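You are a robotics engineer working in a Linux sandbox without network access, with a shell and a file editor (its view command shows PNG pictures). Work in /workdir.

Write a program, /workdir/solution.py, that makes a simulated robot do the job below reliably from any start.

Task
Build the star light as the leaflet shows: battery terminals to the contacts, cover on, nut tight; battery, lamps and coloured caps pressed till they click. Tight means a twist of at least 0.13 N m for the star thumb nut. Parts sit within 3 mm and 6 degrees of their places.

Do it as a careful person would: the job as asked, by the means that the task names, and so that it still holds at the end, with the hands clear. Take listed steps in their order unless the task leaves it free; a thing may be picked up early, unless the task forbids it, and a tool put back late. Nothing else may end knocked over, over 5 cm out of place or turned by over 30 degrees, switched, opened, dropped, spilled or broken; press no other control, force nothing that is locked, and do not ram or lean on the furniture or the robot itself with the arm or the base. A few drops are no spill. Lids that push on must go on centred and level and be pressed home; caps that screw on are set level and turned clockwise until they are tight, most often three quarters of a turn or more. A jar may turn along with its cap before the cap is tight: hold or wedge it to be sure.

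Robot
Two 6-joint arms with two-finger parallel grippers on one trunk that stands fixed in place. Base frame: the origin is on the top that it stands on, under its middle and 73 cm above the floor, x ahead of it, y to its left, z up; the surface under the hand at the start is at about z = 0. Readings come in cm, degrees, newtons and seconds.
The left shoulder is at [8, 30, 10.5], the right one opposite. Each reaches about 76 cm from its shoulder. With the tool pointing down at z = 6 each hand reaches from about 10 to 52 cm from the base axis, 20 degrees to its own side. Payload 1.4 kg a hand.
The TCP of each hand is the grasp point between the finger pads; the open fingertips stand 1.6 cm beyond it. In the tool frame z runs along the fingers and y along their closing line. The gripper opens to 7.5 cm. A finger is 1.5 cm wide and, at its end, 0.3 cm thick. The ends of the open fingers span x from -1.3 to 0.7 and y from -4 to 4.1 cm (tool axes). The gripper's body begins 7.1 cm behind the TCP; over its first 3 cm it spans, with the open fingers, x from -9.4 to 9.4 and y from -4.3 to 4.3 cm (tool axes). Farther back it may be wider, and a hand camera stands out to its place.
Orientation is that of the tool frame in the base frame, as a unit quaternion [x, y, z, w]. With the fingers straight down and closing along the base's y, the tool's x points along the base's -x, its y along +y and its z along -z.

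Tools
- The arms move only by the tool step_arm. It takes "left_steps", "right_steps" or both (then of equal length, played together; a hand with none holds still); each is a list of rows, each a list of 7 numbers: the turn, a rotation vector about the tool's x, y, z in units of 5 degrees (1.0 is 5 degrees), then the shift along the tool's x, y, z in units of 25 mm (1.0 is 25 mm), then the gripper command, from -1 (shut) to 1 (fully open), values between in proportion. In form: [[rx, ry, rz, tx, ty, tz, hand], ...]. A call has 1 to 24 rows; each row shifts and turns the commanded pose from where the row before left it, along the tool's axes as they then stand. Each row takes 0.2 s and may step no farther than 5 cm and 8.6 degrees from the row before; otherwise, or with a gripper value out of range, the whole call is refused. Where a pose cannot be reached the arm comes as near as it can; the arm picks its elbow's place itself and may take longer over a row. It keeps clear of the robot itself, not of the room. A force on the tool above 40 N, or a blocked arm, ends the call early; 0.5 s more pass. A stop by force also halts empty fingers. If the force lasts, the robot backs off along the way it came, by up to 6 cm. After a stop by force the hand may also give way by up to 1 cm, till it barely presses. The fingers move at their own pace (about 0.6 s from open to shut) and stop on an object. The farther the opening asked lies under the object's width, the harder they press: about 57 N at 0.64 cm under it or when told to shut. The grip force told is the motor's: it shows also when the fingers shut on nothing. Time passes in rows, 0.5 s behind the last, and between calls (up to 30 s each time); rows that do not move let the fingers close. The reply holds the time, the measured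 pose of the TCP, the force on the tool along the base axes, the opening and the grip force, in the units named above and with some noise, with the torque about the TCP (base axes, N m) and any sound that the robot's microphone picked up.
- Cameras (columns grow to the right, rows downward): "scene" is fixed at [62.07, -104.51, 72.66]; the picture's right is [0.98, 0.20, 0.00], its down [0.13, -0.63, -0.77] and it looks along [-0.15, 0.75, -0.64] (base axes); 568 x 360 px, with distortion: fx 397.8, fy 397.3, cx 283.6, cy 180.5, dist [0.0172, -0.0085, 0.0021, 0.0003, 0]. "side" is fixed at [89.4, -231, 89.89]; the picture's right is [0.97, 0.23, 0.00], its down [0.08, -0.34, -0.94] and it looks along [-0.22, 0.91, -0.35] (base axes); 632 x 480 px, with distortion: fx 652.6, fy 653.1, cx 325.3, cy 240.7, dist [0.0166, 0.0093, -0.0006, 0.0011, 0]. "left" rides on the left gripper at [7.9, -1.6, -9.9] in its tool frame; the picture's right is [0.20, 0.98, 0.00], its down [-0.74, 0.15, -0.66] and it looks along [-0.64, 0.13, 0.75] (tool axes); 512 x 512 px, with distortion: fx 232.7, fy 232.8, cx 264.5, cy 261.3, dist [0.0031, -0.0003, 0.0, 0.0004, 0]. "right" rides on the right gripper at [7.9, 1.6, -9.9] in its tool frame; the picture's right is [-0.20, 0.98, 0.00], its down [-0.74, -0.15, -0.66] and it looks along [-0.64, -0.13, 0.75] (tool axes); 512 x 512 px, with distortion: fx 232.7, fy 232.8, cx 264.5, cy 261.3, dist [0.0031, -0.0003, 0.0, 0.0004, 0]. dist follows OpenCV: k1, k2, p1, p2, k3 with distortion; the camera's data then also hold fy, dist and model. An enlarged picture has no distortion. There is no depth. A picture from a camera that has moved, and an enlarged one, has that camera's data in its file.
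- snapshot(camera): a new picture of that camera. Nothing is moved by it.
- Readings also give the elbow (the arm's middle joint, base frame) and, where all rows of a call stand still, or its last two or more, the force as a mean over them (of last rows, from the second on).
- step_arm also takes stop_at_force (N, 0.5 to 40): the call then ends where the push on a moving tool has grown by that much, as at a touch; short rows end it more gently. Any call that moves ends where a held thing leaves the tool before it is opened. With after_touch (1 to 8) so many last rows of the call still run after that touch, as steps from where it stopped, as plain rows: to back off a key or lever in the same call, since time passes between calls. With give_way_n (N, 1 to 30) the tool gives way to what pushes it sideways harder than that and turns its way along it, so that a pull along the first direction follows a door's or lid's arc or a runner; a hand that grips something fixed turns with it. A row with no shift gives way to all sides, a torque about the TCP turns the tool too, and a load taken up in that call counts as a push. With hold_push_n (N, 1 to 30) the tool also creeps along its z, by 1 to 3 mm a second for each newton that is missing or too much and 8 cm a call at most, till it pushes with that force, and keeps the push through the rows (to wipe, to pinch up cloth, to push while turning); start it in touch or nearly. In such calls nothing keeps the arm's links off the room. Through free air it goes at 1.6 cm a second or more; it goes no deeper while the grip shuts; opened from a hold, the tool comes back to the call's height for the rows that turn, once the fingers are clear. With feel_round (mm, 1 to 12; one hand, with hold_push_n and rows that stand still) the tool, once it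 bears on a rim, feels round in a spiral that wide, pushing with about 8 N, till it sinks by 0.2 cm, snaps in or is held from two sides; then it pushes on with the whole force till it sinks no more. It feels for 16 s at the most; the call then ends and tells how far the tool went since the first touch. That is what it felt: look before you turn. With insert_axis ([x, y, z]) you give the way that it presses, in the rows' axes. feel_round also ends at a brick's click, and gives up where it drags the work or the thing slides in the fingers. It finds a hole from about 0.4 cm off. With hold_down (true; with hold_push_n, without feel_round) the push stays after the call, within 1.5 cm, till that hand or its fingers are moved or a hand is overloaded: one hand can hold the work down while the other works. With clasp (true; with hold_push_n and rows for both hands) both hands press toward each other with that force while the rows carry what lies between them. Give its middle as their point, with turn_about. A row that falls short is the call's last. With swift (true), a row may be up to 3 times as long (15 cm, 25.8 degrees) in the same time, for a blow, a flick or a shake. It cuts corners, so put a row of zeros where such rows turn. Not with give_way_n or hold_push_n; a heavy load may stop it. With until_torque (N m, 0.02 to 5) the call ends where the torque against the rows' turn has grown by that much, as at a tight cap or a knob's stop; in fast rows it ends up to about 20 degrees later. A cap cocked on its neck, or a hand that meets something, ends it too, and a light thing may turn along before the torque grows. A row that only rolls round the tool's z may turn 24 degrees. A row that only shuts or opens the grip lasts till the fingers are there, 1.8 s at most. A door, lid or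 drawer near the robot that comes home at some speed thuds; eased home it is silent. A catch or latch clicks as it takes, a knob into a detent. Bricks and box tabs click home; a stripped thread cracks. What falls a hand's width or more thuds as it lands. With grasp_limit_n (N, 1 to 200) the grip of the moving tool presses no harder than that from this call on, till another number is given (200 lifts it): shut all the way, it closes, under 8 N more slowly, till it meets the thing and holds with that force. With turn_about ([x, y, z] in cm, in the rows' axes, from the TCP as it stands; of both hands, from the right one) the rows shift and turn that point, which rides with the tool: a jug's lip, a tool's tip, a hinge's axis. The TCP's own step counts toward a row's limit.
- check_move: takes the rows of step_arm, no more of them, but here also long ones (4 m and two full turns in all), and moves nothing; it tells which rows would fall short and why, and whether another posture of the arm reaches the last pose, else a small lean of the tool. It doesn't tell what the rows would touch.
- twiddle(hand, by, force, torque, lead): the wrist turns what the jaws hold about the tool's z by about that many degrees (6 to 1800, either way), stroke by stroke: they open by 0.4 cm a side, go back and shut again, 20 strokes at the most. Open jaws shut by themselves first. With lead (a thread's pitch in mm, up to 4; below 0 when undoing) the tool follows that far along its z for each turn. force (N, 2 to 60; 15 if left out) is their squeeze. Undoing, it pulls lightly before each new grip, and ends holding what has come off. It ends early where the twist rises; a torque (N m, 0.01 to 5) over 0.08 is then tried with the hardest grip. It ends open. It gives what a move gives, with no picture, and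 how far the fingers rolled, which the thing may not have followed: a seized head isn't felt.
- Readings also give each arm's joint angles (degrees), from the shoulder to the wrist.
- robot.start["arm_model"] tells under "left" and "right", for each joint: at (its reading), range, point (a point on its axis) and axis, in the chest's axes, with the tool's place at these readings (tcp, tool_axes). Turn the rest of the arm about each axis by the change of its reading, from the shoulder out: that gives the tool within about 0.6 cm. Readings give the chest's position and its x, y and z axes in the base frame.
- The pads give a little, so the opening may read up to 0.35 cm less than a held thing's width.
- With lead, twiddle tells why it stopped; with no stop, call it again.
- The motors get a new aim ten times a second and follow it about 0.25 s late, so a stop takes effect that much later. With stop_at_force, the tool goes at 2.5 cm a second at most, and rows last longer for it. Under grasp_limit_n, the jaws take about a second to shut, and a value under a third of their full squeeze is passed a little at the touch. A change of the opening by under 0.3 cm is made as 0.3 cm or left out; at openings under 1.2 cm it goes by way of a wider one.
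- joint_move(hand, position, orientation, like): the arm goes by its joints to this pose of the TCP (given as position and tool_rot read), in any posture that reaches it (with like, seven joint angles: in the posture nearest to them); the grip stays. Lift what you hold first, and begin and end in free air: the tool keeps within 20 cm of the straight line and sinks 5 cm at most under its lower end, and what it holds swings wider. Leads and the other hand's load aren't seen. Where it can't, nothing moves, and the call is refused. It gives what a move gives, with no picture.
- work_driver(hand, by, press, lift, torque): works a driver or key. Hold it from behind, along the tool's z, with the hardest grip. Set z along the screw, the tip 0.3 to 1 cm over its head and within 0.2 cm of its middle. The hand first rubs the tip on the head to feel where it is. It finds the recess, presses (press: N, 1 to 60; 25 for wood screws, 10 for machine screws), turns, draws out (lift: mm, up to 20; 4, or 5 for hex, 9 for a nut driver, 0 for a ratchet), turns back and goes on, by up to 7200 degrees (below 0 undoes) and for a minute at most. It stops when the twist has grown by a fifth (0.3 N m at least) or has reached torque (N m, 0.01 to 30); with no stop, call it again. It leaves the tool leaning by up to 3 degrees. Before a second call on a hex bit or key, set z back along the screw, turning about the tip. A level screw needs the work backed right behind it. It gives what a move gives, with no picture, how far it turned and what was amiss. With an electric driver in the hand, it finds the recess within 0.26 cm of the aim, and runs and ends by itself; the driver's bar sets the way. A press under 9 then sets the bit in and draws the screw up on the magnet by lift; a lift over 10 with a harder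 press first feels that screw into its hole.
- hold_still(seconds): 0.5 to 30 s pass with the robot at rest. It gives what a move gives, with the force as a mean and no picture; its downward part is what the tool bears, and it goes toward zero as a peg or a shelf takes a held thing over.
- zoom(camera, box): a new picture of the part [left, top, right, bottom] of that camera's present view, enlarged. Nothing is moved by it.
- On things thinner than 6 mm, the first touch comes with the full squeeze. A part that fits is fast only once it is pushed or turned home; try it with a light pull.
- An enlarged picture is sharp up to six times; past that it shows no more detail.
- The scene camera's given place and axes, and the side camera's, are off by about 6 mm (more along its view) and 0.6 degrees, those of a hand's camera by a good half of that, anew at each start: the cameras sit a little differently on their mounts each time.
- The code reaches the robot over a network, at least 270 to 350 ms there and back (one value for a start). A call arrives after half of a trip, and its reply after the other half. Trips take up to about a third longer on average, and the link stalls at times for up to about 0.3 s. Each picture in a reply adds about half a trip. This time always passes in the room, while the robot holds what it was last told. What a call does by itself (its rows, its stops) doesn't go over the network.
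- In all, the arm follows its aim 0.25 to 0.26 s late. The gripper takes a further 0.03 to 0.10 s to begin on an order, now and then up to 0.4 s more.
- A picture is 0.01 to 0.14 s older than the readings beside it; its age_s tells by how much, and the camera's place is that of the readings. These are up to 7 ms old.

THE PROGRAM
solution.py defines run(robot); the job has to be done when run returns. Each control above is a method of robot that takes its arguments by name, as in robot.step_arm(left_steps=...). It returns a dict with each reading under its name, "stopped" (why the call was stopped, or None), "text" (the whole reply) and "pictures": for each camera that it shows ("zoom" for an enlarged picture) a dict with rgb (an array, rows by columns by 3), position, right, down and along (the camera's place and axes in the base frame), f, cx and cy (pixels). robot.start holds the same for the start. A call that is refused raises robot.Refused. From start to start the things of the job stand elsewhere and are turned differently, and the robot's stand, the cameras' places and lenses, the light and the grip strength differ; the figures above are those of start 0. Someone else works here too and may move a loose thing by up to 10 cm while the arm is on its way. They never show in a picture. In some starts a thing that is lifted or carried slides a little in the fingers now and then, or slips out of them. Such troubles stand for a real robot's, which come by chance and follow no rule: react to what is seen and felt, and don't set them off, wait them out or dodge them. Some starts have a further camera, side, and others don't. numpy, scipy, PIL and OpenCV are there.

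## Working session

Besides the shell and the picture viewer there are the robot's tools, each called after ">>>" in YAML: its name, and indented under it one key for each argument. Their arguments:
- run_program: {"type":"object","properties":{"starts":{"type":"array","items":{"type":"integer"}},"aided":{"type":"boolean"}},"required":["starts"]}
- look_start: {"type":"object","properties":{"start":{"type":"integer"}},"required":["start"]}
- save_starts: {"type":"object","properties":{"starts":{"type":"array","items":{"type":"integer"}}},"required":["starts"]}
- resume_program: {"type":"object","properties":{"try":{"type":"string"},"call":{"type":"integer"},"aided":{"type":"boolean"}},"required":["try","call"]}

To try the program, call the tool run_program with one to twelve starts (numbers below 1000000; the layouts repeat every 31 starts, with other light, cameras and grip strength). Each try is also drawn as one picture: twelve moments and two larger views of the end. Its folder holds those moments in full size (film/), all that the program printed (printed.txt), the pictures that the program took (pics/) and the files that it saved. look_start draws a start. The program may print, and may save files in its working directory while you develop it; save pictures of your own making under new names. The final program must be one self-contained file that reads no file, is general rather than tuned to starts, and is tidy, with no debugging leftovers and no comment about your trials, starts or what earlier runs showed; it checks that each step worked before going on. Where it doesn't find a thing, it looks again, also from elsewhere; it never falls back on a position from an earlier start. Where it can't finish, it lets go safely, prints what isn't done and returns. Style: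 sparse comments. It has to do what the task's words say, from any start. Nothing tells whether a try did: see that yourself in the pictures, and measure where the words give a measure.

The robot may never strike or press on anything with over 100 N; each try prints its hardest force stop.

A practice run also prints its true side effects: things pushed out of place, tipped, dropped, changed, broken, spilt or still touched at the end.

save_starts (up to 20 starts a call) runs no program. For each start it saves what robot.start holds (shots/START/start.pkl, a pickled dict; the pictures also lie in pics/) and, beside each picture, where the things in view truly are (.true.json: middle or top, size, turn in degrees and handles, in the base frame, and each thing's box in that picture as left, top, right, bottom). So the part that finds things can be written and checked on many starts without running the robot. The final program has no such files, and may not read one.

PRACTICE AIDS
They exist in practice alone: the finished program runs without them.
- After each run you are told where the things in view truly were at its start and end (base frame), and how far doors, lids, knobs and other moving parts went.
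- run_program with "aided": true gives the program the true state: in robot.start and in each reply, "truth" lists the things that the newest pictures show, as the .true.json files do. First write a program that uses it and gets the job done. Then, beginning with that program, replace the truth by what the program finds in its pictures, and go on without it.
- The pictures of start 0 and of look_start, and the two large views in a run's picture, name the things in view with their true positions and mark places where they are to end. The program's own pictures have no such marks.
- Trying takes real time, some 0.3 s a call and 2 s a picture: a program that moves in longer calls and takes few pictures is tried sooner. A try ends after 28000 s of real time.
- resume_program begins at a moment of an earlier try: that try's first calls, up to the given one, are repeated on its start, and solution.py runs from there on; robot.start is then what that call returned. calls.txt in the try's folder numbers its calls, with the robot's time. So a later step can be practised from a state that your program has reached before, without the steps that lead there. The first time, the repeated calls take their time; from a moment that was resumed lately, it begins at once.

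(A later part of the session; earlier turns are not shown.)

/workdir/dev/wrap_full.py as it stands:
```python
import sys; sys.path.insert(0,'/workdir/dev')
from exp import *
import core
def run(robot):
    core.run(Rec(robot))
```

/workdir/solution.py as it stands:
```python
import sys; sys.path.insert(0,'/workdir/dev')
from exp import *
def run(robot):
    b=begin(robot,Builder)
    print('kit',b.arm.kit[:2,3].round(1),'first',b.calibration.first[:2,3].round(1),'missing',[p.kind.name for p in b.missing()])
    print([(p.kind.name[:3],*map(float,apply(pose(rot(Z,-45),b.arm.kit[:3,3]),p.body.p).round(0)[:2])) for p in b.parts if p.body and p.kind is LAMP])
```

>>> run_program:
  starts: [100,102,103,105,107,109,111,113,115,117,119,121]

```text
start 100: the program ran to its end; ended at 121 s after 47 calls; force stops 0; side effects: none; picture: runs/043_start100/film.png
truly, at the start (base frame, cm): star battery cover middle [20.0, 7.6, 2.0], turned -64.0 degrees; block battery middle [22.5, -4.2, 1.8], turned 49.0 degrees; star thumb nut middle [17.4, -12.6, 1.6], turned 95.0 degrees; push-in lamp middle [7.4, 0.8, 0.8], turned -49.0 degrees; red lamp cap middle [63.1, -45.4, 2.8], turned 158.0 degrees; push-in lamp middle [12.2, -8.4, 1.7], turned 126.0 degrees; green lamp cap middle [55.3, -33.3, 2.8], turned 83.0 degrees; push-in lamp middle [17.1, -3.8, 1.7], turned 59.0 degrees; yellow lamp cap middle [63.4, -32.8, 2.8], turned 121.0 degrees; push-in lamp middle [21.8, -10.5, 1.7], turned 30.0 degrees; blue lamp cap middle [70.9, -34.8, 2.8], turned 175.0 degrees; push-in lamp middle [26.1, 9.0, 1.7], turned -45.0 degrees; pink lamp cap middle [53.1, -43.2, 2.8], turned 29.0 degrees; star light case middle [43.6, -17.2, 3.3], turned -45.0 degrees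; star light kit board middle [43.3, -17.5, 1.1], turned -45.0 degrees; kraft party bag middle [46.3, 19.4, 5.9]
truly, at the end (base frame, cm): star battery cover middle [20.0, 7.6, 2.0], turned -64.0 degrees; block battery middle [22.5, -4.2, 1.8], turned 49.0 degrees; star thumb nut middle [17.4, -12.6, 1.6], turned 95.0 degrees; push-in lamp middle [7.4, 0.8, 0.8], turned -49.0 degrees; red lamp cap middle [63.1, -45.4, 2.8], turned 158.0 degrees; push-in lamp middle [12.2, -8.4, 1.7], turned 126.0 degrees; green lamp cap middle [55.3, -33.3, 2.8], turned 83.0 degrees; push-in lamp middle [17.1, -3.8, 1.7], turned 59.0 degrees; yellow lamp cap middle [63.4, -32.8, 2.8], turned 121.0 degrees; push-in lamp middle [21.8, -10.5, 1.7], turned 30.0 degrees; blue lamp cap middle [70.9, -34.8, 2.8], turned 175.0 degrees; push-in lamp middle [26.1, 9.0, 1.7], turned -45.0 degrees; pink lamp cap middle [53.1, -43.2, 2.8], turned 29.0 degrees; favour box middle [10.5, 58.1, 3.3], turned 50.0 degrees; star light case middle [43.6, -17.2, 3.3], turned -45.0 degrees; star light kit board middle [43.3, -17.5, 1.1], turned -45.0 degrees
kit [ 42.3 -18.3] first [ 42.1 -18.3] missing []
[('lam', 26.0, 9.0), ('lam', 22.0, -11.0), ('lam', 12.0, -8.0), ('lam', 17.0, -4.0), ('lam', 7.0, 1.0)]

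start 102: the program ran to its end; ended at 99 s after 41 calls; force stops 0; side effects: none; picture: runs/043_start102/film.png
truly, at the start (base frame, cm): star battery cover middle [25.8, -2.6, 2.1], turned -137.0 degrees; block battery middle [25.4, 10.1, 1.8], turned 120.0 degrees; star thumb nut middle [32.8, 14.7, 1.6], turned -49.0 degrees; push-in lamp middle [43.7, 8.9, 0.8], turned 30.0 degrees; red lamp cap middle [50.1, -44.4, 2.8], turned -53.0 degrees; push-in lamp middle [34.9, 2.2, 1.7], turned -72.0 degrees; green lamp cap middle [72.8, -33.5, 2.8], turned 110.0 degrees; push-in lamp middle [11.1, -6.9, 1.7], turned -66.0 degrees; yellow lamp cap middle [64.5, -37.9, 2.8], turned -164.0 degrees; push-in lamp middle [16.1, -10.0, 1.7], turned -162.0 degrees; blue lamp cap middle [58.0, -33.9, 2.8], turned 35.0 degrees; push-in lamp middle [20.4, 6.9, 1.7], turned 21.0 degrees; pink lamp cap middle [67.0, -55.3, 1.9], turned 96.0 degrees; kraft party bag middle [45.4, 22.1, 5.9]; favour jar lid middle [57.6, 8.1, 8.1], turned 135.0 degrees; favour jar middle [57.6, 8.1, 4.3], turned 135.0 degrees
truly, at the end (base frame, cm): star battery cover middle [25.8, -2.6, 2.1], turned -137.0 degrees; block battery middle [25.4, 10.1, 1.8], turned 120.0 degrees; star thumb nut middle [32.8, 14.7, 1.6], turned -49.0 degrees; push-in lamp middle [43.7, 8.9, 0.8], turned 30.0 degrees; red lamp cap middle [50.1, -44.4, 2.8], turned -53.0 degrees; push-in lamp middle [34.9, 2.2, 1.7], turned -72.0 degrees; green lamp cap middle [72.8, -33.5, 2.8], turned 110.0 degrees; push-in lamp middle [11.1, -6.9, 1.7], turned -66.0 degrees; yellow lamp cap middle [64.5, -37.9, 2.8], turned -164.0 degrees; push-in lamp middle [16.1, -10.0, 1.7], turned -162.0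 degrees; blue lamp cap middle [58.0, -33.9, 2.8], turned 35.0 degrees; push-in lamp middle [20.4, 6.9, 1.7], turned 21.0 degrees; pink lamp cap middle [67.0, -55.3, 1.9], turned 96.0 degrees; favour box middle [10.5, 58.1, 3.3], turned 50.0 degrees; star light case middle [43.6, -17.2, 3.3], turned -45.0 degrees; star light kit board middle [43.3, -17.5, 1.1], turned -45.0 degrees
kit [ 41.2 -18.7] first [ 43.7 -20. ] missing []
[('lam', 34.0, 2.0), ('lam', 15.0, -10.0), ('lam', 42.0, 8.0), ('lam', 10.0, -7.0), ('lam', 19.0, 6.0)]

start 103: the program ran to its end; ended at 130 s after 54 calls; force stops 0; side effects: none; picture: runs/043_start103/film.png
truly, at the start (base frame, cm): star battery cover middle [26.4, 1.6, 2.1], turned -45.0 degrees; block battery middle [15.3, 2.3, 1.8], turned -38.0 degrees; star thumb nut middle [20.6, -0.1, 1.6], turned -41.0 degrees; push-in lamp middle [29.9, 6.6, 1.7], turned -13.0 degrees; red lamp cap middle [69.3, -35.6, 2.8], turned -90.0 degrees; push-in lamp middle [21.3, 11.8, 0.8], turned 159.0 degrees; green lamp cap middle [61.2, -29.9, 2.8], turned -109.0 degrees; push-in lamp middle [20.3, -18.3, 1.0], turned -164.0 degrees; yellow lamp cap middle [62.0, -40.7, 2.8], turned -50.0 degrees; push-in lamp middle [14.5, -4.6, 1.7], turned -113.0 degrees; blue lamp cap middle [53.1, -35.3, 2.8], turned -78.0 degrees; push-in lamp middle [18.9, -13.0, 1.7], turned 34.0 degrees; pink lamp cap middle [56.9, -43.5, 2.8], turned -60.0 degrees; kraft party bag middle [45.5, 23.0, 6.6]; star light case middle [43.6, -17.2, 3.3], turned -45.0 degrees; star light kit board middle [43.3, -17.5, 1.1], turned -45.0 degrees
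truly, at the end (base frame, cm): star battery cover middle [26.4, 1.6, 2.1], turned -45.0 degrees; block battery middle [15.3, 2.3, 1.8], turned -38.0 degrees; star thumb nut middle [20.6, -0.1, 1.6], turned -41.0 degrees; push-in lamp middle [29.9, 6.6, 1.7], turned -13.0 degrees; red lamp cap middle [69.3, -35.6, 2.8], turned -90.0 degrees; push-in lamp middle [21.3, 11.8, 0.8], turned 159.0 degrees; green lamp cap middle [61.2, -29.9, 2.8], turned -109.0 degrees; push-in lamp middle [20.3, -18.3, 1.0], turned -164.0 degrees; yellow lamp cap middle [62.0, -40.7, 2.8], turned -50.0 degrees; push-in lamp middle [14.5, -4.6, 1.7], turned -113.0 degrees; blue lamp cap middle [53.1, -35.3, 2.8], turned -78.0 degrees; push-in lamp middle [18.9, -13.0, 1.7], turned 34.0 degrees; pink lamp cap middle [56.9, -43.5, 2.8], turned -60.0 degrees; favour box middle [10.5, 58.1, 3.3], turned 50.0 degrees; star light case middle [43.6, -17.2, 3.3], turned -45.0 degrees; star light kit board middle [43.3, -17.5, 1.1], turned -45.0 degrees
kit [ 43.2 -18.8] first [ 43.8 -18.3] missing []
[('lam', 22.0, 11.0), ('lam', 31.0, 6.0), ('lam', 20.0, -13.0), ('lam', 15.0, -5.0), ('lam', 21.0, -19.0)]

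start 105: the program ran to its end; ended at 116 s after 49 calls; force stops 0; side effects: none; picture: runs/043_start105/film.png
truly, at the start (base frame, cm): star battery cover middle [15.2, 0.8, 2.1], turned 72.0 degrees; block battery middle [22.2, -7.4, 1.8], turned -49.0 degrees; star thumb nut middle [19.7, -13.1, 1.6], turned -80.0 degrees; push-in lamp middle [33.2, 16.7, 0.8], turned 45.0 degrees; red lamp cap middle [48.0, -41.5, 2.8], turned 78.0 degrees; push-in lamp middle [23.1, 7.3, 1.7], turned -137.0 degrees; green lamp cap middle [63.1, -29.6, 2.8], turned 39.0 degrees; push-in lamp middle [29.6, 5.8, 1.7], turned -11.0 degrees; yellow lamp cap middle [67.4, -39.5, 2.8], turned -153.0 degrees; push-in lamp middle [16.7, -7.6, 1.7], turned -111.0 degrees; blue lamp cap middle [56.1, -34.0, 2.8], turned 170.0 degrees; push-in lamp middle [23.6, -2.9, 1.7], turned -22.0 degrees; pink lamp cap middle [71.2, -31.6, 2.8], turned 1.0 degrees; kraft party bag middle [45.4, 22.4, 5.9]; star light case middle [43.6, -17.2, 3.3], turned -45.0 degrees; star light kit board middle [43.3, -17.5, 1.1], turned -45.0 degrees
truly, at the end (base frame, cm): star battery cover middle [15.2, 0.8, 2.1], turned 72.0 degrees; block battery middle [22.2, -7.4, 1.8], turned -49.0 degrees; star thumb nut middle [19.7, -13.1, 1.6], turned -80.0 degrees; push-in lamp middle [33.2, 16.7, 0.8], turned 45.0 degrees; red lamp cap middle [48.0, -41.5, 2.8], turned 78.0 degrees; push-in lamp middle [23.1, 7.3, 1.7], turned -137.0 degrees; green lamp cap middle [63.1, -29.6, 2.8], turned 39.0 degrees; push-in lamp middle [29.6, 5.8, 1.7], turned -11.0 degrees; yellow lamp cap middle [67.4, -39.5, 2.8], turned -153.0 degrees; push-in lamp middle [16.7, -7.6, 1.7],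 turned -111.0 degrees; blue lamp cap middle [56.1, -34.0, 2.8], turned 170.0 degrees; push-in lamp middle [23.6, -2.9, 1.7], turned -22.0 degrees; pink lamp cap middle [71.2, -31.6, 2.8], turned 1.0 degrees; star light case middle [43.6, -17.2, 3.3], turned -45.0 degrees; star light kit board middle [43.3, -17.5, 1.1], turned -45.0 degrees; favour jar lid middle [57.6, 8.1, 8.1], turned 135.0 degrees
kit [ 42.8 -19. ] first [ 42.5 -18. ] missing []
[('lam', 30.0, 5.0), ('lam', 17.0, -8.0), ('lam', 24.0, -4.0), ('lam', 23.0, 6.0), ('lam', 34.0, 16.0)]

start 107: the program ran to its end; ended at 141 s after 55 calls; force stops 0; side effects: none; picture: runs/043_start107/film.png
truly, at the start (base frame, cm): star battery cover middle [19.9, 1.7, 2.1], turned -39.0 degrees; block battery middle [18.1, -11.0, 1.8], turned 114.0 degrees; star thumb nut middle [26.0, 4.0, 1.6], turned 88.0 degrees; push-in lamp middle [28.8, -1.9, 1.7], turned -71.0 degrees; red lamp cap middle [50.1, -46.0, 2.8], turned 138.0 degrees; push-in lamp middle [34.1, 16.2, 0.8], turned 9.0 degrees; green lamp cap middle [78.9, -42.9, 1.9], turned 68.0 degrees; push-in lamp middle [38.0, 7.4, 1.7], turned -142.0 degrees; yellow lamp cap middle [58.1, -43.5, 2.8], turned -141.0 degrees; push-in lamp middle [10.4, -2.7, 1.7], turned -64.0 degrees; blue lamp cap middle [69.1, -27.5, 2.8], turned 54.0 degrees; push-in lamp middle [60.5, -26.8, 1.7], turned -98.0 degrees; pink lamp cap middle [60.2, -57.6, 1.9], turned -2.0 degrees; kraft party bag middle [46.3, 19.4, 5.9]; favour jar lid middle [57.6, 8.1, 8.1], turned 135.0 degrees; favour jar middle [57.6, 8.1, 4.3], turned 135.0 degrees
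truly, at the end (base frame, cm): star battery cover middle [19.9, 1.7, 2.1], turned -39.0 degrees; block battery middle [18.1, -11.0, 1.8], turned 114.0 degrees; star thumb nut middle [26.0, 4.0, 1.6], turned 88.0 degrees; push-in lamp middle [28.8, -1.9, 1.7], turned -71.0 degrees; red lamp cap middle [50.1, -46.0, 2.8], turned 138.0 degrees; push-in lamp middle [34.1, 16.2, 0.8], turned 9.0 degrees; green lamp cap middle [78.9, -42.9, 1.9], turned 68.0 degrees; push-in lamp middle [38.0, 7.4, 1.7], turned -142.0 degrees; yellow lamp cap middle [58.1, -43.5, 2.8], turned -141.0 degrees; push-in lamp middle [10.4, -2.7, 1.7], turned -64.0 degrees; blue lamp cap middle [69.1, -27.5, 2.8], turned 54.0 degrees; push-in lamp middle [60.5, -26.8, 1.7], turned -98.0 degrees; pink lamp cap middle [60.2, -57.6, 1.9], turned -2.0 degrees; star light case middle [43.6, -17.2, 3.3], turned -45.0 degrees; star light kit board middle [43.3, -17.5, 1.1], turned -45.0 degrees; favour box middle [10.5, 58.2, 3.3], turned 50.0 degrees
kit [ 40.9 -18.4] first [ 41.5 -18.5] missing []
[('lam', 9.0, -3.0), ('lam', 27.0, -2.0), ('lam', 33.0, 16.0), ('lam', 59.0, -27.0), ('lam', 37.0, 7.0)]

start 109: the program ran to its end; ended at 99 s after 41 calls; force stops 0; side effects: none; picture: runs/043_start109/film.png
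truly, at the start (base frame, cm): star battery cover middle [16.6, -14.4, 1.9], turned 43.0 degrees; block battery middle [22.1, -5.2, 1.8], turned 168.0 degrees; star thumb nut middle [18.1, 3.0, 1.6], turned -168.0 degrees; push-in lamp middle [11.4, -7.2, 1.7], turned -8.0 degrees; red lamp cap middle [70.4, -48.5, 1.9], turned 4.0 degrees; push-in lamp middle [41.3, 12.7, 0.8], turned -153.0 degrees; green lamp cap middle [61.0, -19.6, 3.2], turned -45.0 degrees; push-in lamp middle [26.4, 11.5, 1.7], turned 32.0 degrees; yellow lamp cap middle [60.8, -32.1, 2.8], turned 155.0 degrees; push-in lamp middle [24.5, 5.0, 1.7], turned 21.0 degrees; blue lamp cap middle [72.2, -27.5, 2.8], turned -157.0 degrees; push-in lamp middle [21.4, 8.0, 1.7], turned -129.0 degrees; pink lamp cap middle [54.5, -49.3, 2.8], turned -179.0 degrees; star light case middle [43.6, -17.2, 3.3], turned -45.0 degrees; star light kit board middle [43.3, -17.5, 1.1], turned -45.0 degrees; kraft party bag middle [46.3, 19.4, 5.9]
truly, at the end (base frame, cm): star battery cover middle [16.6, -14.4, 1.9], turned 43.0 degrees; block battery middle [22.1, -5.2, 1.8], turned 168.0 degrees; star thumb nut middle [18.1, 3.0, 1.6], turned -168.0 degrees; push-in lamp middle [11.4, -7.2, 1.7], turned -8.0 degrees; red lamp cap middle [70.4, -48.5, 1.9], turned 4.0 degrees; push-in lamp middle [41.3, 12.7, 0.8], turned -153.0 degrees; green lamp cap middle [61.0, -19.6, 3.2], turned -45.0 degrees; push-in lamp middle [26.4, 11.5, 1.7], turned 32.0 degrees; yellow lamp cap middle [60.8, -32.1, 2.8], turned 155.0 degrees; push-in lamp middle [24.5, 5.0, 1.7], turned 21.0 degrees; blue lamp cap middle [72.2, -27.5, 2.8], turned -157.0 degrees; push-in lamp middle [21.4, 8.0, 1.7], turned -129.0 degrees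; pink lamp cap middle [54.5, -49.3, 2.8], turned -179.0 degrees; star light case middle [43.6, -17.2, 3.3], turned -45.0 degrees; star light kit board middle [43.3, -17.5, 1.1], turned -45.0 degrees; favour box middle [10.5, 58.1, 3.3], turned 50.0 degrees
kit [ 41.3 -18.3] first [ 43.2 -18.5] missing []
[('lam', 40.0, 12.0), ('lam', 23.0, 5.0), ('lam', 10.0, -7.0), ('lam', 25.0, 11.0), ('lam', 20.0, 8.0)]

start 111: the program ran to its end; ended at 98 s after 40 calls; force stops 0; side effects: none; picture: runs/043_start111/film.png
truly, at the start (base frame, cm): star battery cover middle [31.5, 18.5, 1.8], turned 105.0 degrees; block battery middle [21.3, -0.9, 1.8], turned -138.0 degrees; star thumb nut middle [14.8, -8.6, 1.6], turned -99.0 degrees; push-in lamp middle [34.6, 11.4, 1.7], turned 114.0 degrees; red lamp cap middle [55.1, -41.2, 2.8], turned -123.0 degrees; push-in lamp middle [29.9, 4.9, 1.7], turned -126.0 degrees; green lamp cap middle [61.0, -19.6, 3.2], turned -45.0 degrees; push-in lamp middle [35.2, 1.7, 1.7], turned 87.0 degrees; yellow lamp cap middle [67.0, -41.6, 2.8], turned -50.0 degrees; push-in lamp middle [22.0, -14.2, 1.7], turned 180.0 degrees; blue lamp cap middle [65.5, -54.5, 1.9], turned 29.0 degrees; push-in lamp middle [31.2, -0.4, 1.7], turned -66.0 degrees; pink lamp cap middle [69.2, -23.3, 2.8], turned 179.0 degrees; kraft party bag middle [45.2, 22.1, 6.9]; star light case middle [43.6, -17.2, 3.3], turned -45.0 degrees; star light kit board middle [43.3, -17.5, 1.1], turned -45.0 degrees
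truly, at the end (base frame, cm): star battery cover middle [31.5, 18.5, 1.8], turned 105.0 degrees; block battery middle [21.3, -0.9, 1.8], turned -138.0 degrees; star thumb nut middle [14.8, -8.6, 1.6], turned -99.0 degrees; push-in lamp middle [34.6, 11.4, 1.7], turned 114.0 degrees; red lamp cap middle [55.1, -41.2, 2.8], turned -123.0 degrees; push-in lamp middle [29.9, 4.9, 1.7], turned -126.0 degrees; green lamp cap middle [61.0, -19.6, 3.2], turned -45.0 degrees; push-in lamp middle [35.2, 1.7, 1.7], turned 87.0 degrees; yellow lamp cap middle [67.0, -41.6, 2.8], turned -50.0 degrees; push-in lamp middle [22.0, -14.2, 1.7], turned 180.0 degrees; blue lamp cap middle [65.5, -54.5, 1.9], turned 29.0 degrees; push-in lamp middle [31.2, -0.4, 1.7], turned -66.0 degrees; pink lamp cap middle [69.2, -23.3, 2.8], turned 179.0 degrees; star light case middle [43.6, -17.2, 3.3], turned -45.0 degrees; favour box middle [10.5, 58.1, 3.3], turned 50.0 degrees; star light kit board middle [43.3, -17.5, 1.1], turned -45.0 degrees
kit [ 42.2 -18.5] first [ 42.  -19.4] missing []
[('lam', 35.0, 2.0), ('lam', 30.0, 5.0), ('lam', 31.0, -1.0), ('lam', 22.0, -14.0), ('lam', 34.0, 11.0)]

start 113: the program ran to its end; ended at 113 s after 46 calls; force stops 0; side effects: none; picture: runs/043_start113/film.png
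truly, at the start (base frame, cm): star battery cover middle [21.1, -2.7, 2.1], turned -69.0 degrees; block battery middle [21.3, 9.9, 1.5], turned -57.0 degrees; star thumb nut middle [19.9, -12.8, 1.6], turned -132.0 degrees; push-in lamp middle [14.4, -10.2, 1.7], turned -61.0 degrees; red lamp cap middle [64.4, -28.8, 2.8], turned 166.0 degrees; push-in lamp middle [26.6, 10.4, 1.7], turned -55.0 degrees; green lamp cap middle [75.0, -45.9, 1.9], turned 48.0 degrees; push-in lamp middle [29.9, -4.4, 1.7], turned 28.0 degrees; yellow lamp cap middle [72.9, -32.6, 2.8], turned -81.0 degrees; push-in lamp middle [6.4, 0.1, 0.8], turned 156.0 degrees; blue lamp cap middle [56.5, -43.3, 2.8], turned -61.0 degrees; push-in lamp middle [17.6, -7.4, 1.7], turned -22.0 degrees; pink lamp cap middle [48.5, -42.3, 2.8], turned 161.0 degrees; kraft party bag middle [43.9, 21.3, 6.4]; star light case middle [43.6, -17.2, 3.3], turned -45.0 degrees; star light kit board middle [43.3, -17.5, 1.1], turned -45.0 degrees
truly, at the end (base frame, cm): star battery cover middle [21.1, -2.7, 2.1], turned -69.0 degrees; block battery middle [21.3, 9.9, 1.5], turned -57.0 degrees; star thumb nut middle [19.9, -12.8, 1.6], turned -132.0 degrees; push-in lamp middle [14.4, -10.2, 1.7], turned -61.0 degrees; red lamp cap middle [64.4, -28.8, 2.8], turned 166.0 degrees; push-in lamp middle [26.6, 10.4, 1.7], turned -55.0 degrees; green lamp cap middle [75.0, -45.9, 1.9], turned 48.0 degrees; push-in lamp middle [29.9, -4.4, 1.7], turned 28.0 degrees; yellow lamp cap middle [72.9, -32.6, 2.8], turned -81.0 degrees; push-in lamp middle [6.4, 0.1, 0.8], turned 156.0 degrees; blue lamp cap middle [56.5, -43.3, 2.8], turned -61.0 degrees; push-in lamp middle [17.6, -7.4, 1.7], turned -22.0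 degrees; pink lamp cap middle [48.5, -42.3, 2.8], turned 161.0 degrees; favour box middle [10.5, 58.1, 3.3], turned 50.0 degrees; favour box middle [4.3, 51.6, 3.3], turned 43.0 degrees; kraft party bag middle [42.0, 22.8, 5.9]
kit [ 41.3 -18.8] first [ 42.2 -17.2] missing []
[('lam', 26.0, 10.0), ('lam', 13.0, -11.0), ('lam', 16.0, -8.0), ('lam', 29.0, -5.0), ('lam', 5.0, -0.0)]

start 115: the program ran to its end; ended at 107 s after 45 calls; force stops 0; side effects: none; picture: runs/043_start115/film.png
truly, at the start (base frame, cm): star battery cover middle [32.2, -0.4, 2.1], turned 68.0 degrees; block battery middle [18.5, 6.5, 1.6], turned -28.0 degrees; star thumb nut middle [29.2, 5.6, 1.6], turned 8.0 degrees; push-in lamp middle [14.1, -12.8, 0.8], turned -157.0 degrees; red lamp cap middle [48.6, -49.3, 1.9], turned 135.0 degrees; push-in lamp middle [35.5, 10.4, 1.7], turned -32.0 degrees; green lamp cap middle [71.6, -34.9, 2.8], turned 144.0 degrees; push-in lamp middle [26.0, 2.1, 1.7], turned -117.0 degrees; yellow lamp cap middle [62.7, -45.8, 2.8], turned 130.0 degrees; push-in lamp middle [19.3, -7.5, 1.7], turned -9.0 degrees; blue lamp cap middle [51.3, -40.0, 2.8], turned 43.0 degrees; push-in lamp middle [25.3, -6.8, 1.7], turned -51.0 degrees; pink lamp cap middle [63.1, -25.6, 2.8], turned -100.0 degrees; kraft party bag middle [45.1, 22.5, 5.9]; star light case middle [43.6, -17.2, 3.3], turned -45.0 degrees; star light kit board middle [43.3, -17.5, 1.1], turned -45.0 degrees
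truly, at the end (base frame, cm): star battery cover middle [32.2, -0.4, 2.1], turned 68.0 degrees; block battery middle [18.5, 6.5, 1.6], turned -28.0 degrees; star thumb nut middle [29.2, 5.6, 1.6], turned 8.0 degrees; push-in lamp middle [14.1, -12.8, 0.8], turned -157.0 degrees; red lamp cap middle [48.6, -49.3, 1.9], turned 135.0 degrees; push-in lamp middle [35.5, 10.4, 1.7], turned -32.0 degrees; green lamp cap middle [71.6, -34.9, 2.8], turned 144.0 degrees; push-in lamp middle [26.0, 2.1, 1.7], turned -117.0 degrees; yellow lamp cap middle [62.7, -45.8, 2.8], turned 130.0 degrees; push-in lamp middle [19.3, -7.5, 1.7], turned -9.0 degrees; blue lamp cap middle [51.3, -40.0, 2.8], turned 43.0 degrees; push-in lamp middle [25.3, -6.8, 1.7], turned -51.0 degrees; pink lamp cap middle [63.1, -25.6, 2.8], turned -100.0 degrees; star light case middle [43.6, -17.2, 3.3], turned -45.0 degrees; star light kit board middle [43.3, -17.5, 1.1], turned -45.0 degrees; favour box middle [10.5, 58.1, 3.3], turned 50.0 degrees
kit [ 41.9 -18. ] first [ 42.5 -18.1] missing []
[('lam', 25.0, 2.0), ('lam', 35.0, 11.0), ('lam', 19.0, -7.0), ('lam', 25.0, -7.0), ('lam', 13.0, -12.0)]

start 117: the program ran to its end; ended at 147 s after 59 calls; force stops 0; side effects: none; picture: runs/043_start117/film.png
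truly, at the start (base frame, cm): star battery cover middle [15.4, -10.9, 2.1], turned 39.0 degrees; block battery middle [22.0, -6.0, 1.8], turned 156.0 degrees; star thumb nut middle [10.5, -6.9, 1.6], turned 130.0 degrees; push-in lamp middle [22.7, 9.1, 1.7], turned -130.0 degrees; red lamp cap middle [66.4, -24.2, 2.8], turned 36.0 degrees; push-in lamp middle [41.8, 6.4, 1.7], turned 104.0 degrees; green lamp cap middle [63.2, -55.7, 1.9], turned 133.0 degrees; push-in lamp middle [32.8, 12.5, 1.7], turned 68.0 degrees; yellow lamp cap middle [73.0, -27.2, 2.8], turned -25.0 degrees; push-in lamp middle [19.0, 1.8, 1.7], turned -59.0 degrees; blue lamp cap middle [74.5, -44.9, 1.9], turned 33.0 degrees; push-in lamp middle [32.7, -39.3, 0.8], turned -129.0 degrees; pink lamp cap middle [59.7, -29.3, 2.8], turned 75.0 degrees; kraft party bag middle [45.7, 22.7, 6.7]; star light case middle [43.6, -17.2, 3.3], turned -45.0 degrees; star light kit board middle [43.3, -17.5, 1.1], turned -45.0 degrees
truly, at the end (base frame, cm): star battery cover middle [15.4, -10.9, 2.1], turned 39.0 degrees; block battery middle [22.0, -6.0, 1.8], turned 156.0 degrees; star thumb nut middle [10.5, -6.9, 1.6], turned 130.0 degrees; push-in lamp middle [22.7, 9.1, 1.7], turned -130.0 degrees; red lamp cap middle [66.4, -24.2, 2.8], turned 36.0 degrees; push-in lamp middle [41.8, 6.4, 1.7], turned 104.0 degrees; green lamp cap middle [63.2, -55.7, 1.9], turned 133.0 degrees; push-in lamp middle [32.8, 12.5, 1.7], turned 68.0 degrees; yellow lamp cap middle [73.0, -27.2, 2.8], turned -25.0 degrees; push-in lamp middle [19.0, 1.8, 1.7], turned -59.0 degrees; blue lamp cap middle [74.5, -44.9, 1.9], turned 33.0 degrees; push-in lamp middle [32.7, -39.3, 0.8], turned -129.0 degrees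; pink lamp cap middle [59.7, -29.3, 2.8], turned 75.0 degrees; star light case middle [43.6, -17.2, 3.3], turned -45.0 degrees; star light kit board middle [43.3, -17.5, 1.1], turned -45.0 degrees; favour box middle [10.5, 58.4, 3.3], turned 49.0 degrees
kit [ 43.6 -18.6] first [ 43.6 -17. ] missing []
[('lam', 20.0, 1.0), ('lam', 43.0, 6.0), ('lam', 34.0, 12.0), ('lam', 24.0, 9.0), ('lam', 34.0, -40.0)]

start 119: the program ran to its end; ended at 113 s after 50 calls; force stops 0; side effects: none; picture: runs/043_start119/film.png
truly, at the start (base frame, cm): star battery cover middle [13.6, 2.3, 1.9], turned -4.0 degrees; block battery middle [15.3, -11.2, 1.8], turned -107.0 degrees; star thumb nut middle [21.0, -8.0, 1.6], turned -5.0 degrees; push-in lamp middle [36.8, 15.6, 0.8], turned -91.0 degrees; red lamp cap middle [56.0, -45.9, 2.8], turned 172.0 degrees; push-in lamp middle [25.5, -6.1, 1.7], turned 1.0 degrees; green lamp cap middle [75.1, -30.7, 2.8], turned -132.0 degrees; push-in lamp middle [20.7, 6.7, 1.7], turned 36.0 degrees; yellow lamp cap middle [62.4, -26.9, 2.8], turned -44.0 degrees; push-in lamp middle [12.4, -6.3, 1.7], turned 95.0 degrees; blue lamp cap middle [58.6, -31.3, 2.8], turned -65.0 degrees; push-in lamp middle [31.0, -3.0, 1.7], turned -81.0 degrees; pink lamp cap middle [74.2, -43.6, 1.9], turned 127.0 degrees; star light case middle [43.6, -17.2, 3.3], turned -45.0 degrees; star light kit board middle [43.3, -17.5, 1.1], turned -45.0 degrees; kraft party bag middle [46.3, 19.4, 5.9]
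truly, at the end (base frame, cm): star battery cover middle [13.6, 2.3, 1.9], turned -4.0 degrees; block battery middle [15.3, -11.2, 1.8], turned -107.0 degrees; star thumb nut middle [21.0, -8.0, 1.6], turned -5.0 degrees; push-in lamp middle [36.8, 15.6, 0.8], turned -91.0 degrees; red lamp cap middle [56.0, -45.9, 2.8], turned 172.0 degrees; push-in lamp middle [25.5, -6.1, 1.7], turned 1.0 degrees; green lamp cap middle [75.1, -30.7, 2.8], turned -132.0 degrees; push-in lamp middle [20.7, 6.7, 1.7], turned 36.0 degrees; yellow lamp cap middle [62.4, -26.9, 2.8], turned -44.0 degrees; push-in lamp middle [12.4, -6.3, 1.7], turned 95.0 degrees; blue lamp cap middle [58.6, -31.3, 2.8], turned -65.0 degrees; push-in lamp middle [31.0, -3.0, 1.7], turned -81.0 degrees; pink lamp cap middle [74.2, -43.6, 1.9], turned 127.0 degrees; star light case middle [43.6, -17.2, 3.3], turned -45.0 degrees; star light kit board middle [43.3, -17.5, 1.1], turned -45.0 degrees; favour box middle [10.5, 58.1, 3.3], turned 50.0 degrees
kit [ 42.4 -18. ] first [ 42.5 -18.9] missing []
[('lam', 37.0, 16.0), ('lam', 21.0, 7.0), ('lam', 26.0, -6.0), ('lam', 12.0, -6.0), ('lam', 31.0, -3.0)]

start 121: the program ran to its end; ended at 135 s after 51 calls; force stops 0; side effects: none; picture: runs/043_start121/film.png
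truly, at the start (base frame, cm): star battery cover middle [15.4, -0.8, 2.1], turned -71.0 degrees; block battery middle [10.9, -16.0, 1.5], turned -127.0 degrees; star thumb nut middle [32.8, -2.2, 1.6], turned 19.0 degrees; push-in lamp middle [19.2, 7.7, 1.0], turned -175.0 degrees; red lamp cap middle [46.2, -43.3, 2.8], turned 141.0 degrees; push-in lamp middle [23.5, -12.6, 1.7], turned 37.0 degrees; green lamp cap middle [54.1, -34.2, 2.8], turned -76.0 degrees; push-in lamp middle [7.9, -6.4, 1.7], turned 50.0 degrees; yellow lamp cap middle [67.4, -41.1, 2.8], turned -5.0 degrees; push-in lamp middle [14.4, -12.2, 1.7], turned -35.0 degrees; blue lamp cap middle [48.1, -49.9, 2.8], turned -110.0 degrees; push-in lamp middle [17.5, -8.3, 1.7], turned 45.0 degrees; pink lamp cap middle [61.4, -43.4, 2.8], turned 44.0 degrees; star light case middle [40.0, -20.8, 3.3], turned -45.0 degrees; star light kit board middle [39.8, -21.0, 1.1], turned -45.0 degrees; kraft party bag middle [42.8, 15.9, 5.9]
truly, at the end (base frame, cm): star battery cover middle [15.4, -0.8, 2.1], turned -71.0 degrees; block battery middle [10.9, -16.0, 1.5], turned -127.0 degrees; star thumb nut middle [32.8, -2.2, 1.6], turned 19.0 degrees; push-in lamp middle [19.2, 7.7, 1.0], turned -175.0 degrees; red lamp cap middle [46.2, -43.3, 2.8], turned 141.0 degrees; push-in lamp middle [23.5, -12.6, 1.7], turned 37.0 degrees; green lamp cap middle [54.1, -34.2, 2.8], turned -76.0 degrees; push-in lamp middle [7.9, -6.4, 1.7], turned 50.0 degrees; yellow lamp cap middle [67.4, -41.1, 2.8], turned -5.0 degrees; push-in lamp middle [14.4, -12.2, 1.7], turned -35.0 degrees; blue lamp cap middle [48.1, -49.9, 2.8], turned -110.0 degrees; push-in lamp middle [17.5, -8.3, 1.7], turned 45.0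 degrees; pink lamp cap middle [61.4, -43.4, 2.8], turned 44.0 degrees; star light case middle [40.0, -20.8, 3.3], turned -45.0 degrees; star light kit board middle [39.8, -21.0, 1.1], turned -45.0 degrees; favour box middle [6.9, 54.6, 3.3], turned 48.0 degrees
kit [ 40.  -21.6] first [ 38.9 -22.5] missing []
[('lam', 16.0, -12.0), ('lam', 19.0, -8.0), ('lam', 9.0, -6.0), ('lam', 25.0, -12.0), ('lam', 20.0, 8.0)]
```

```bash
cd /workdir; cp dev/wrap_full.py solution.py
```

```text
(no output)
```

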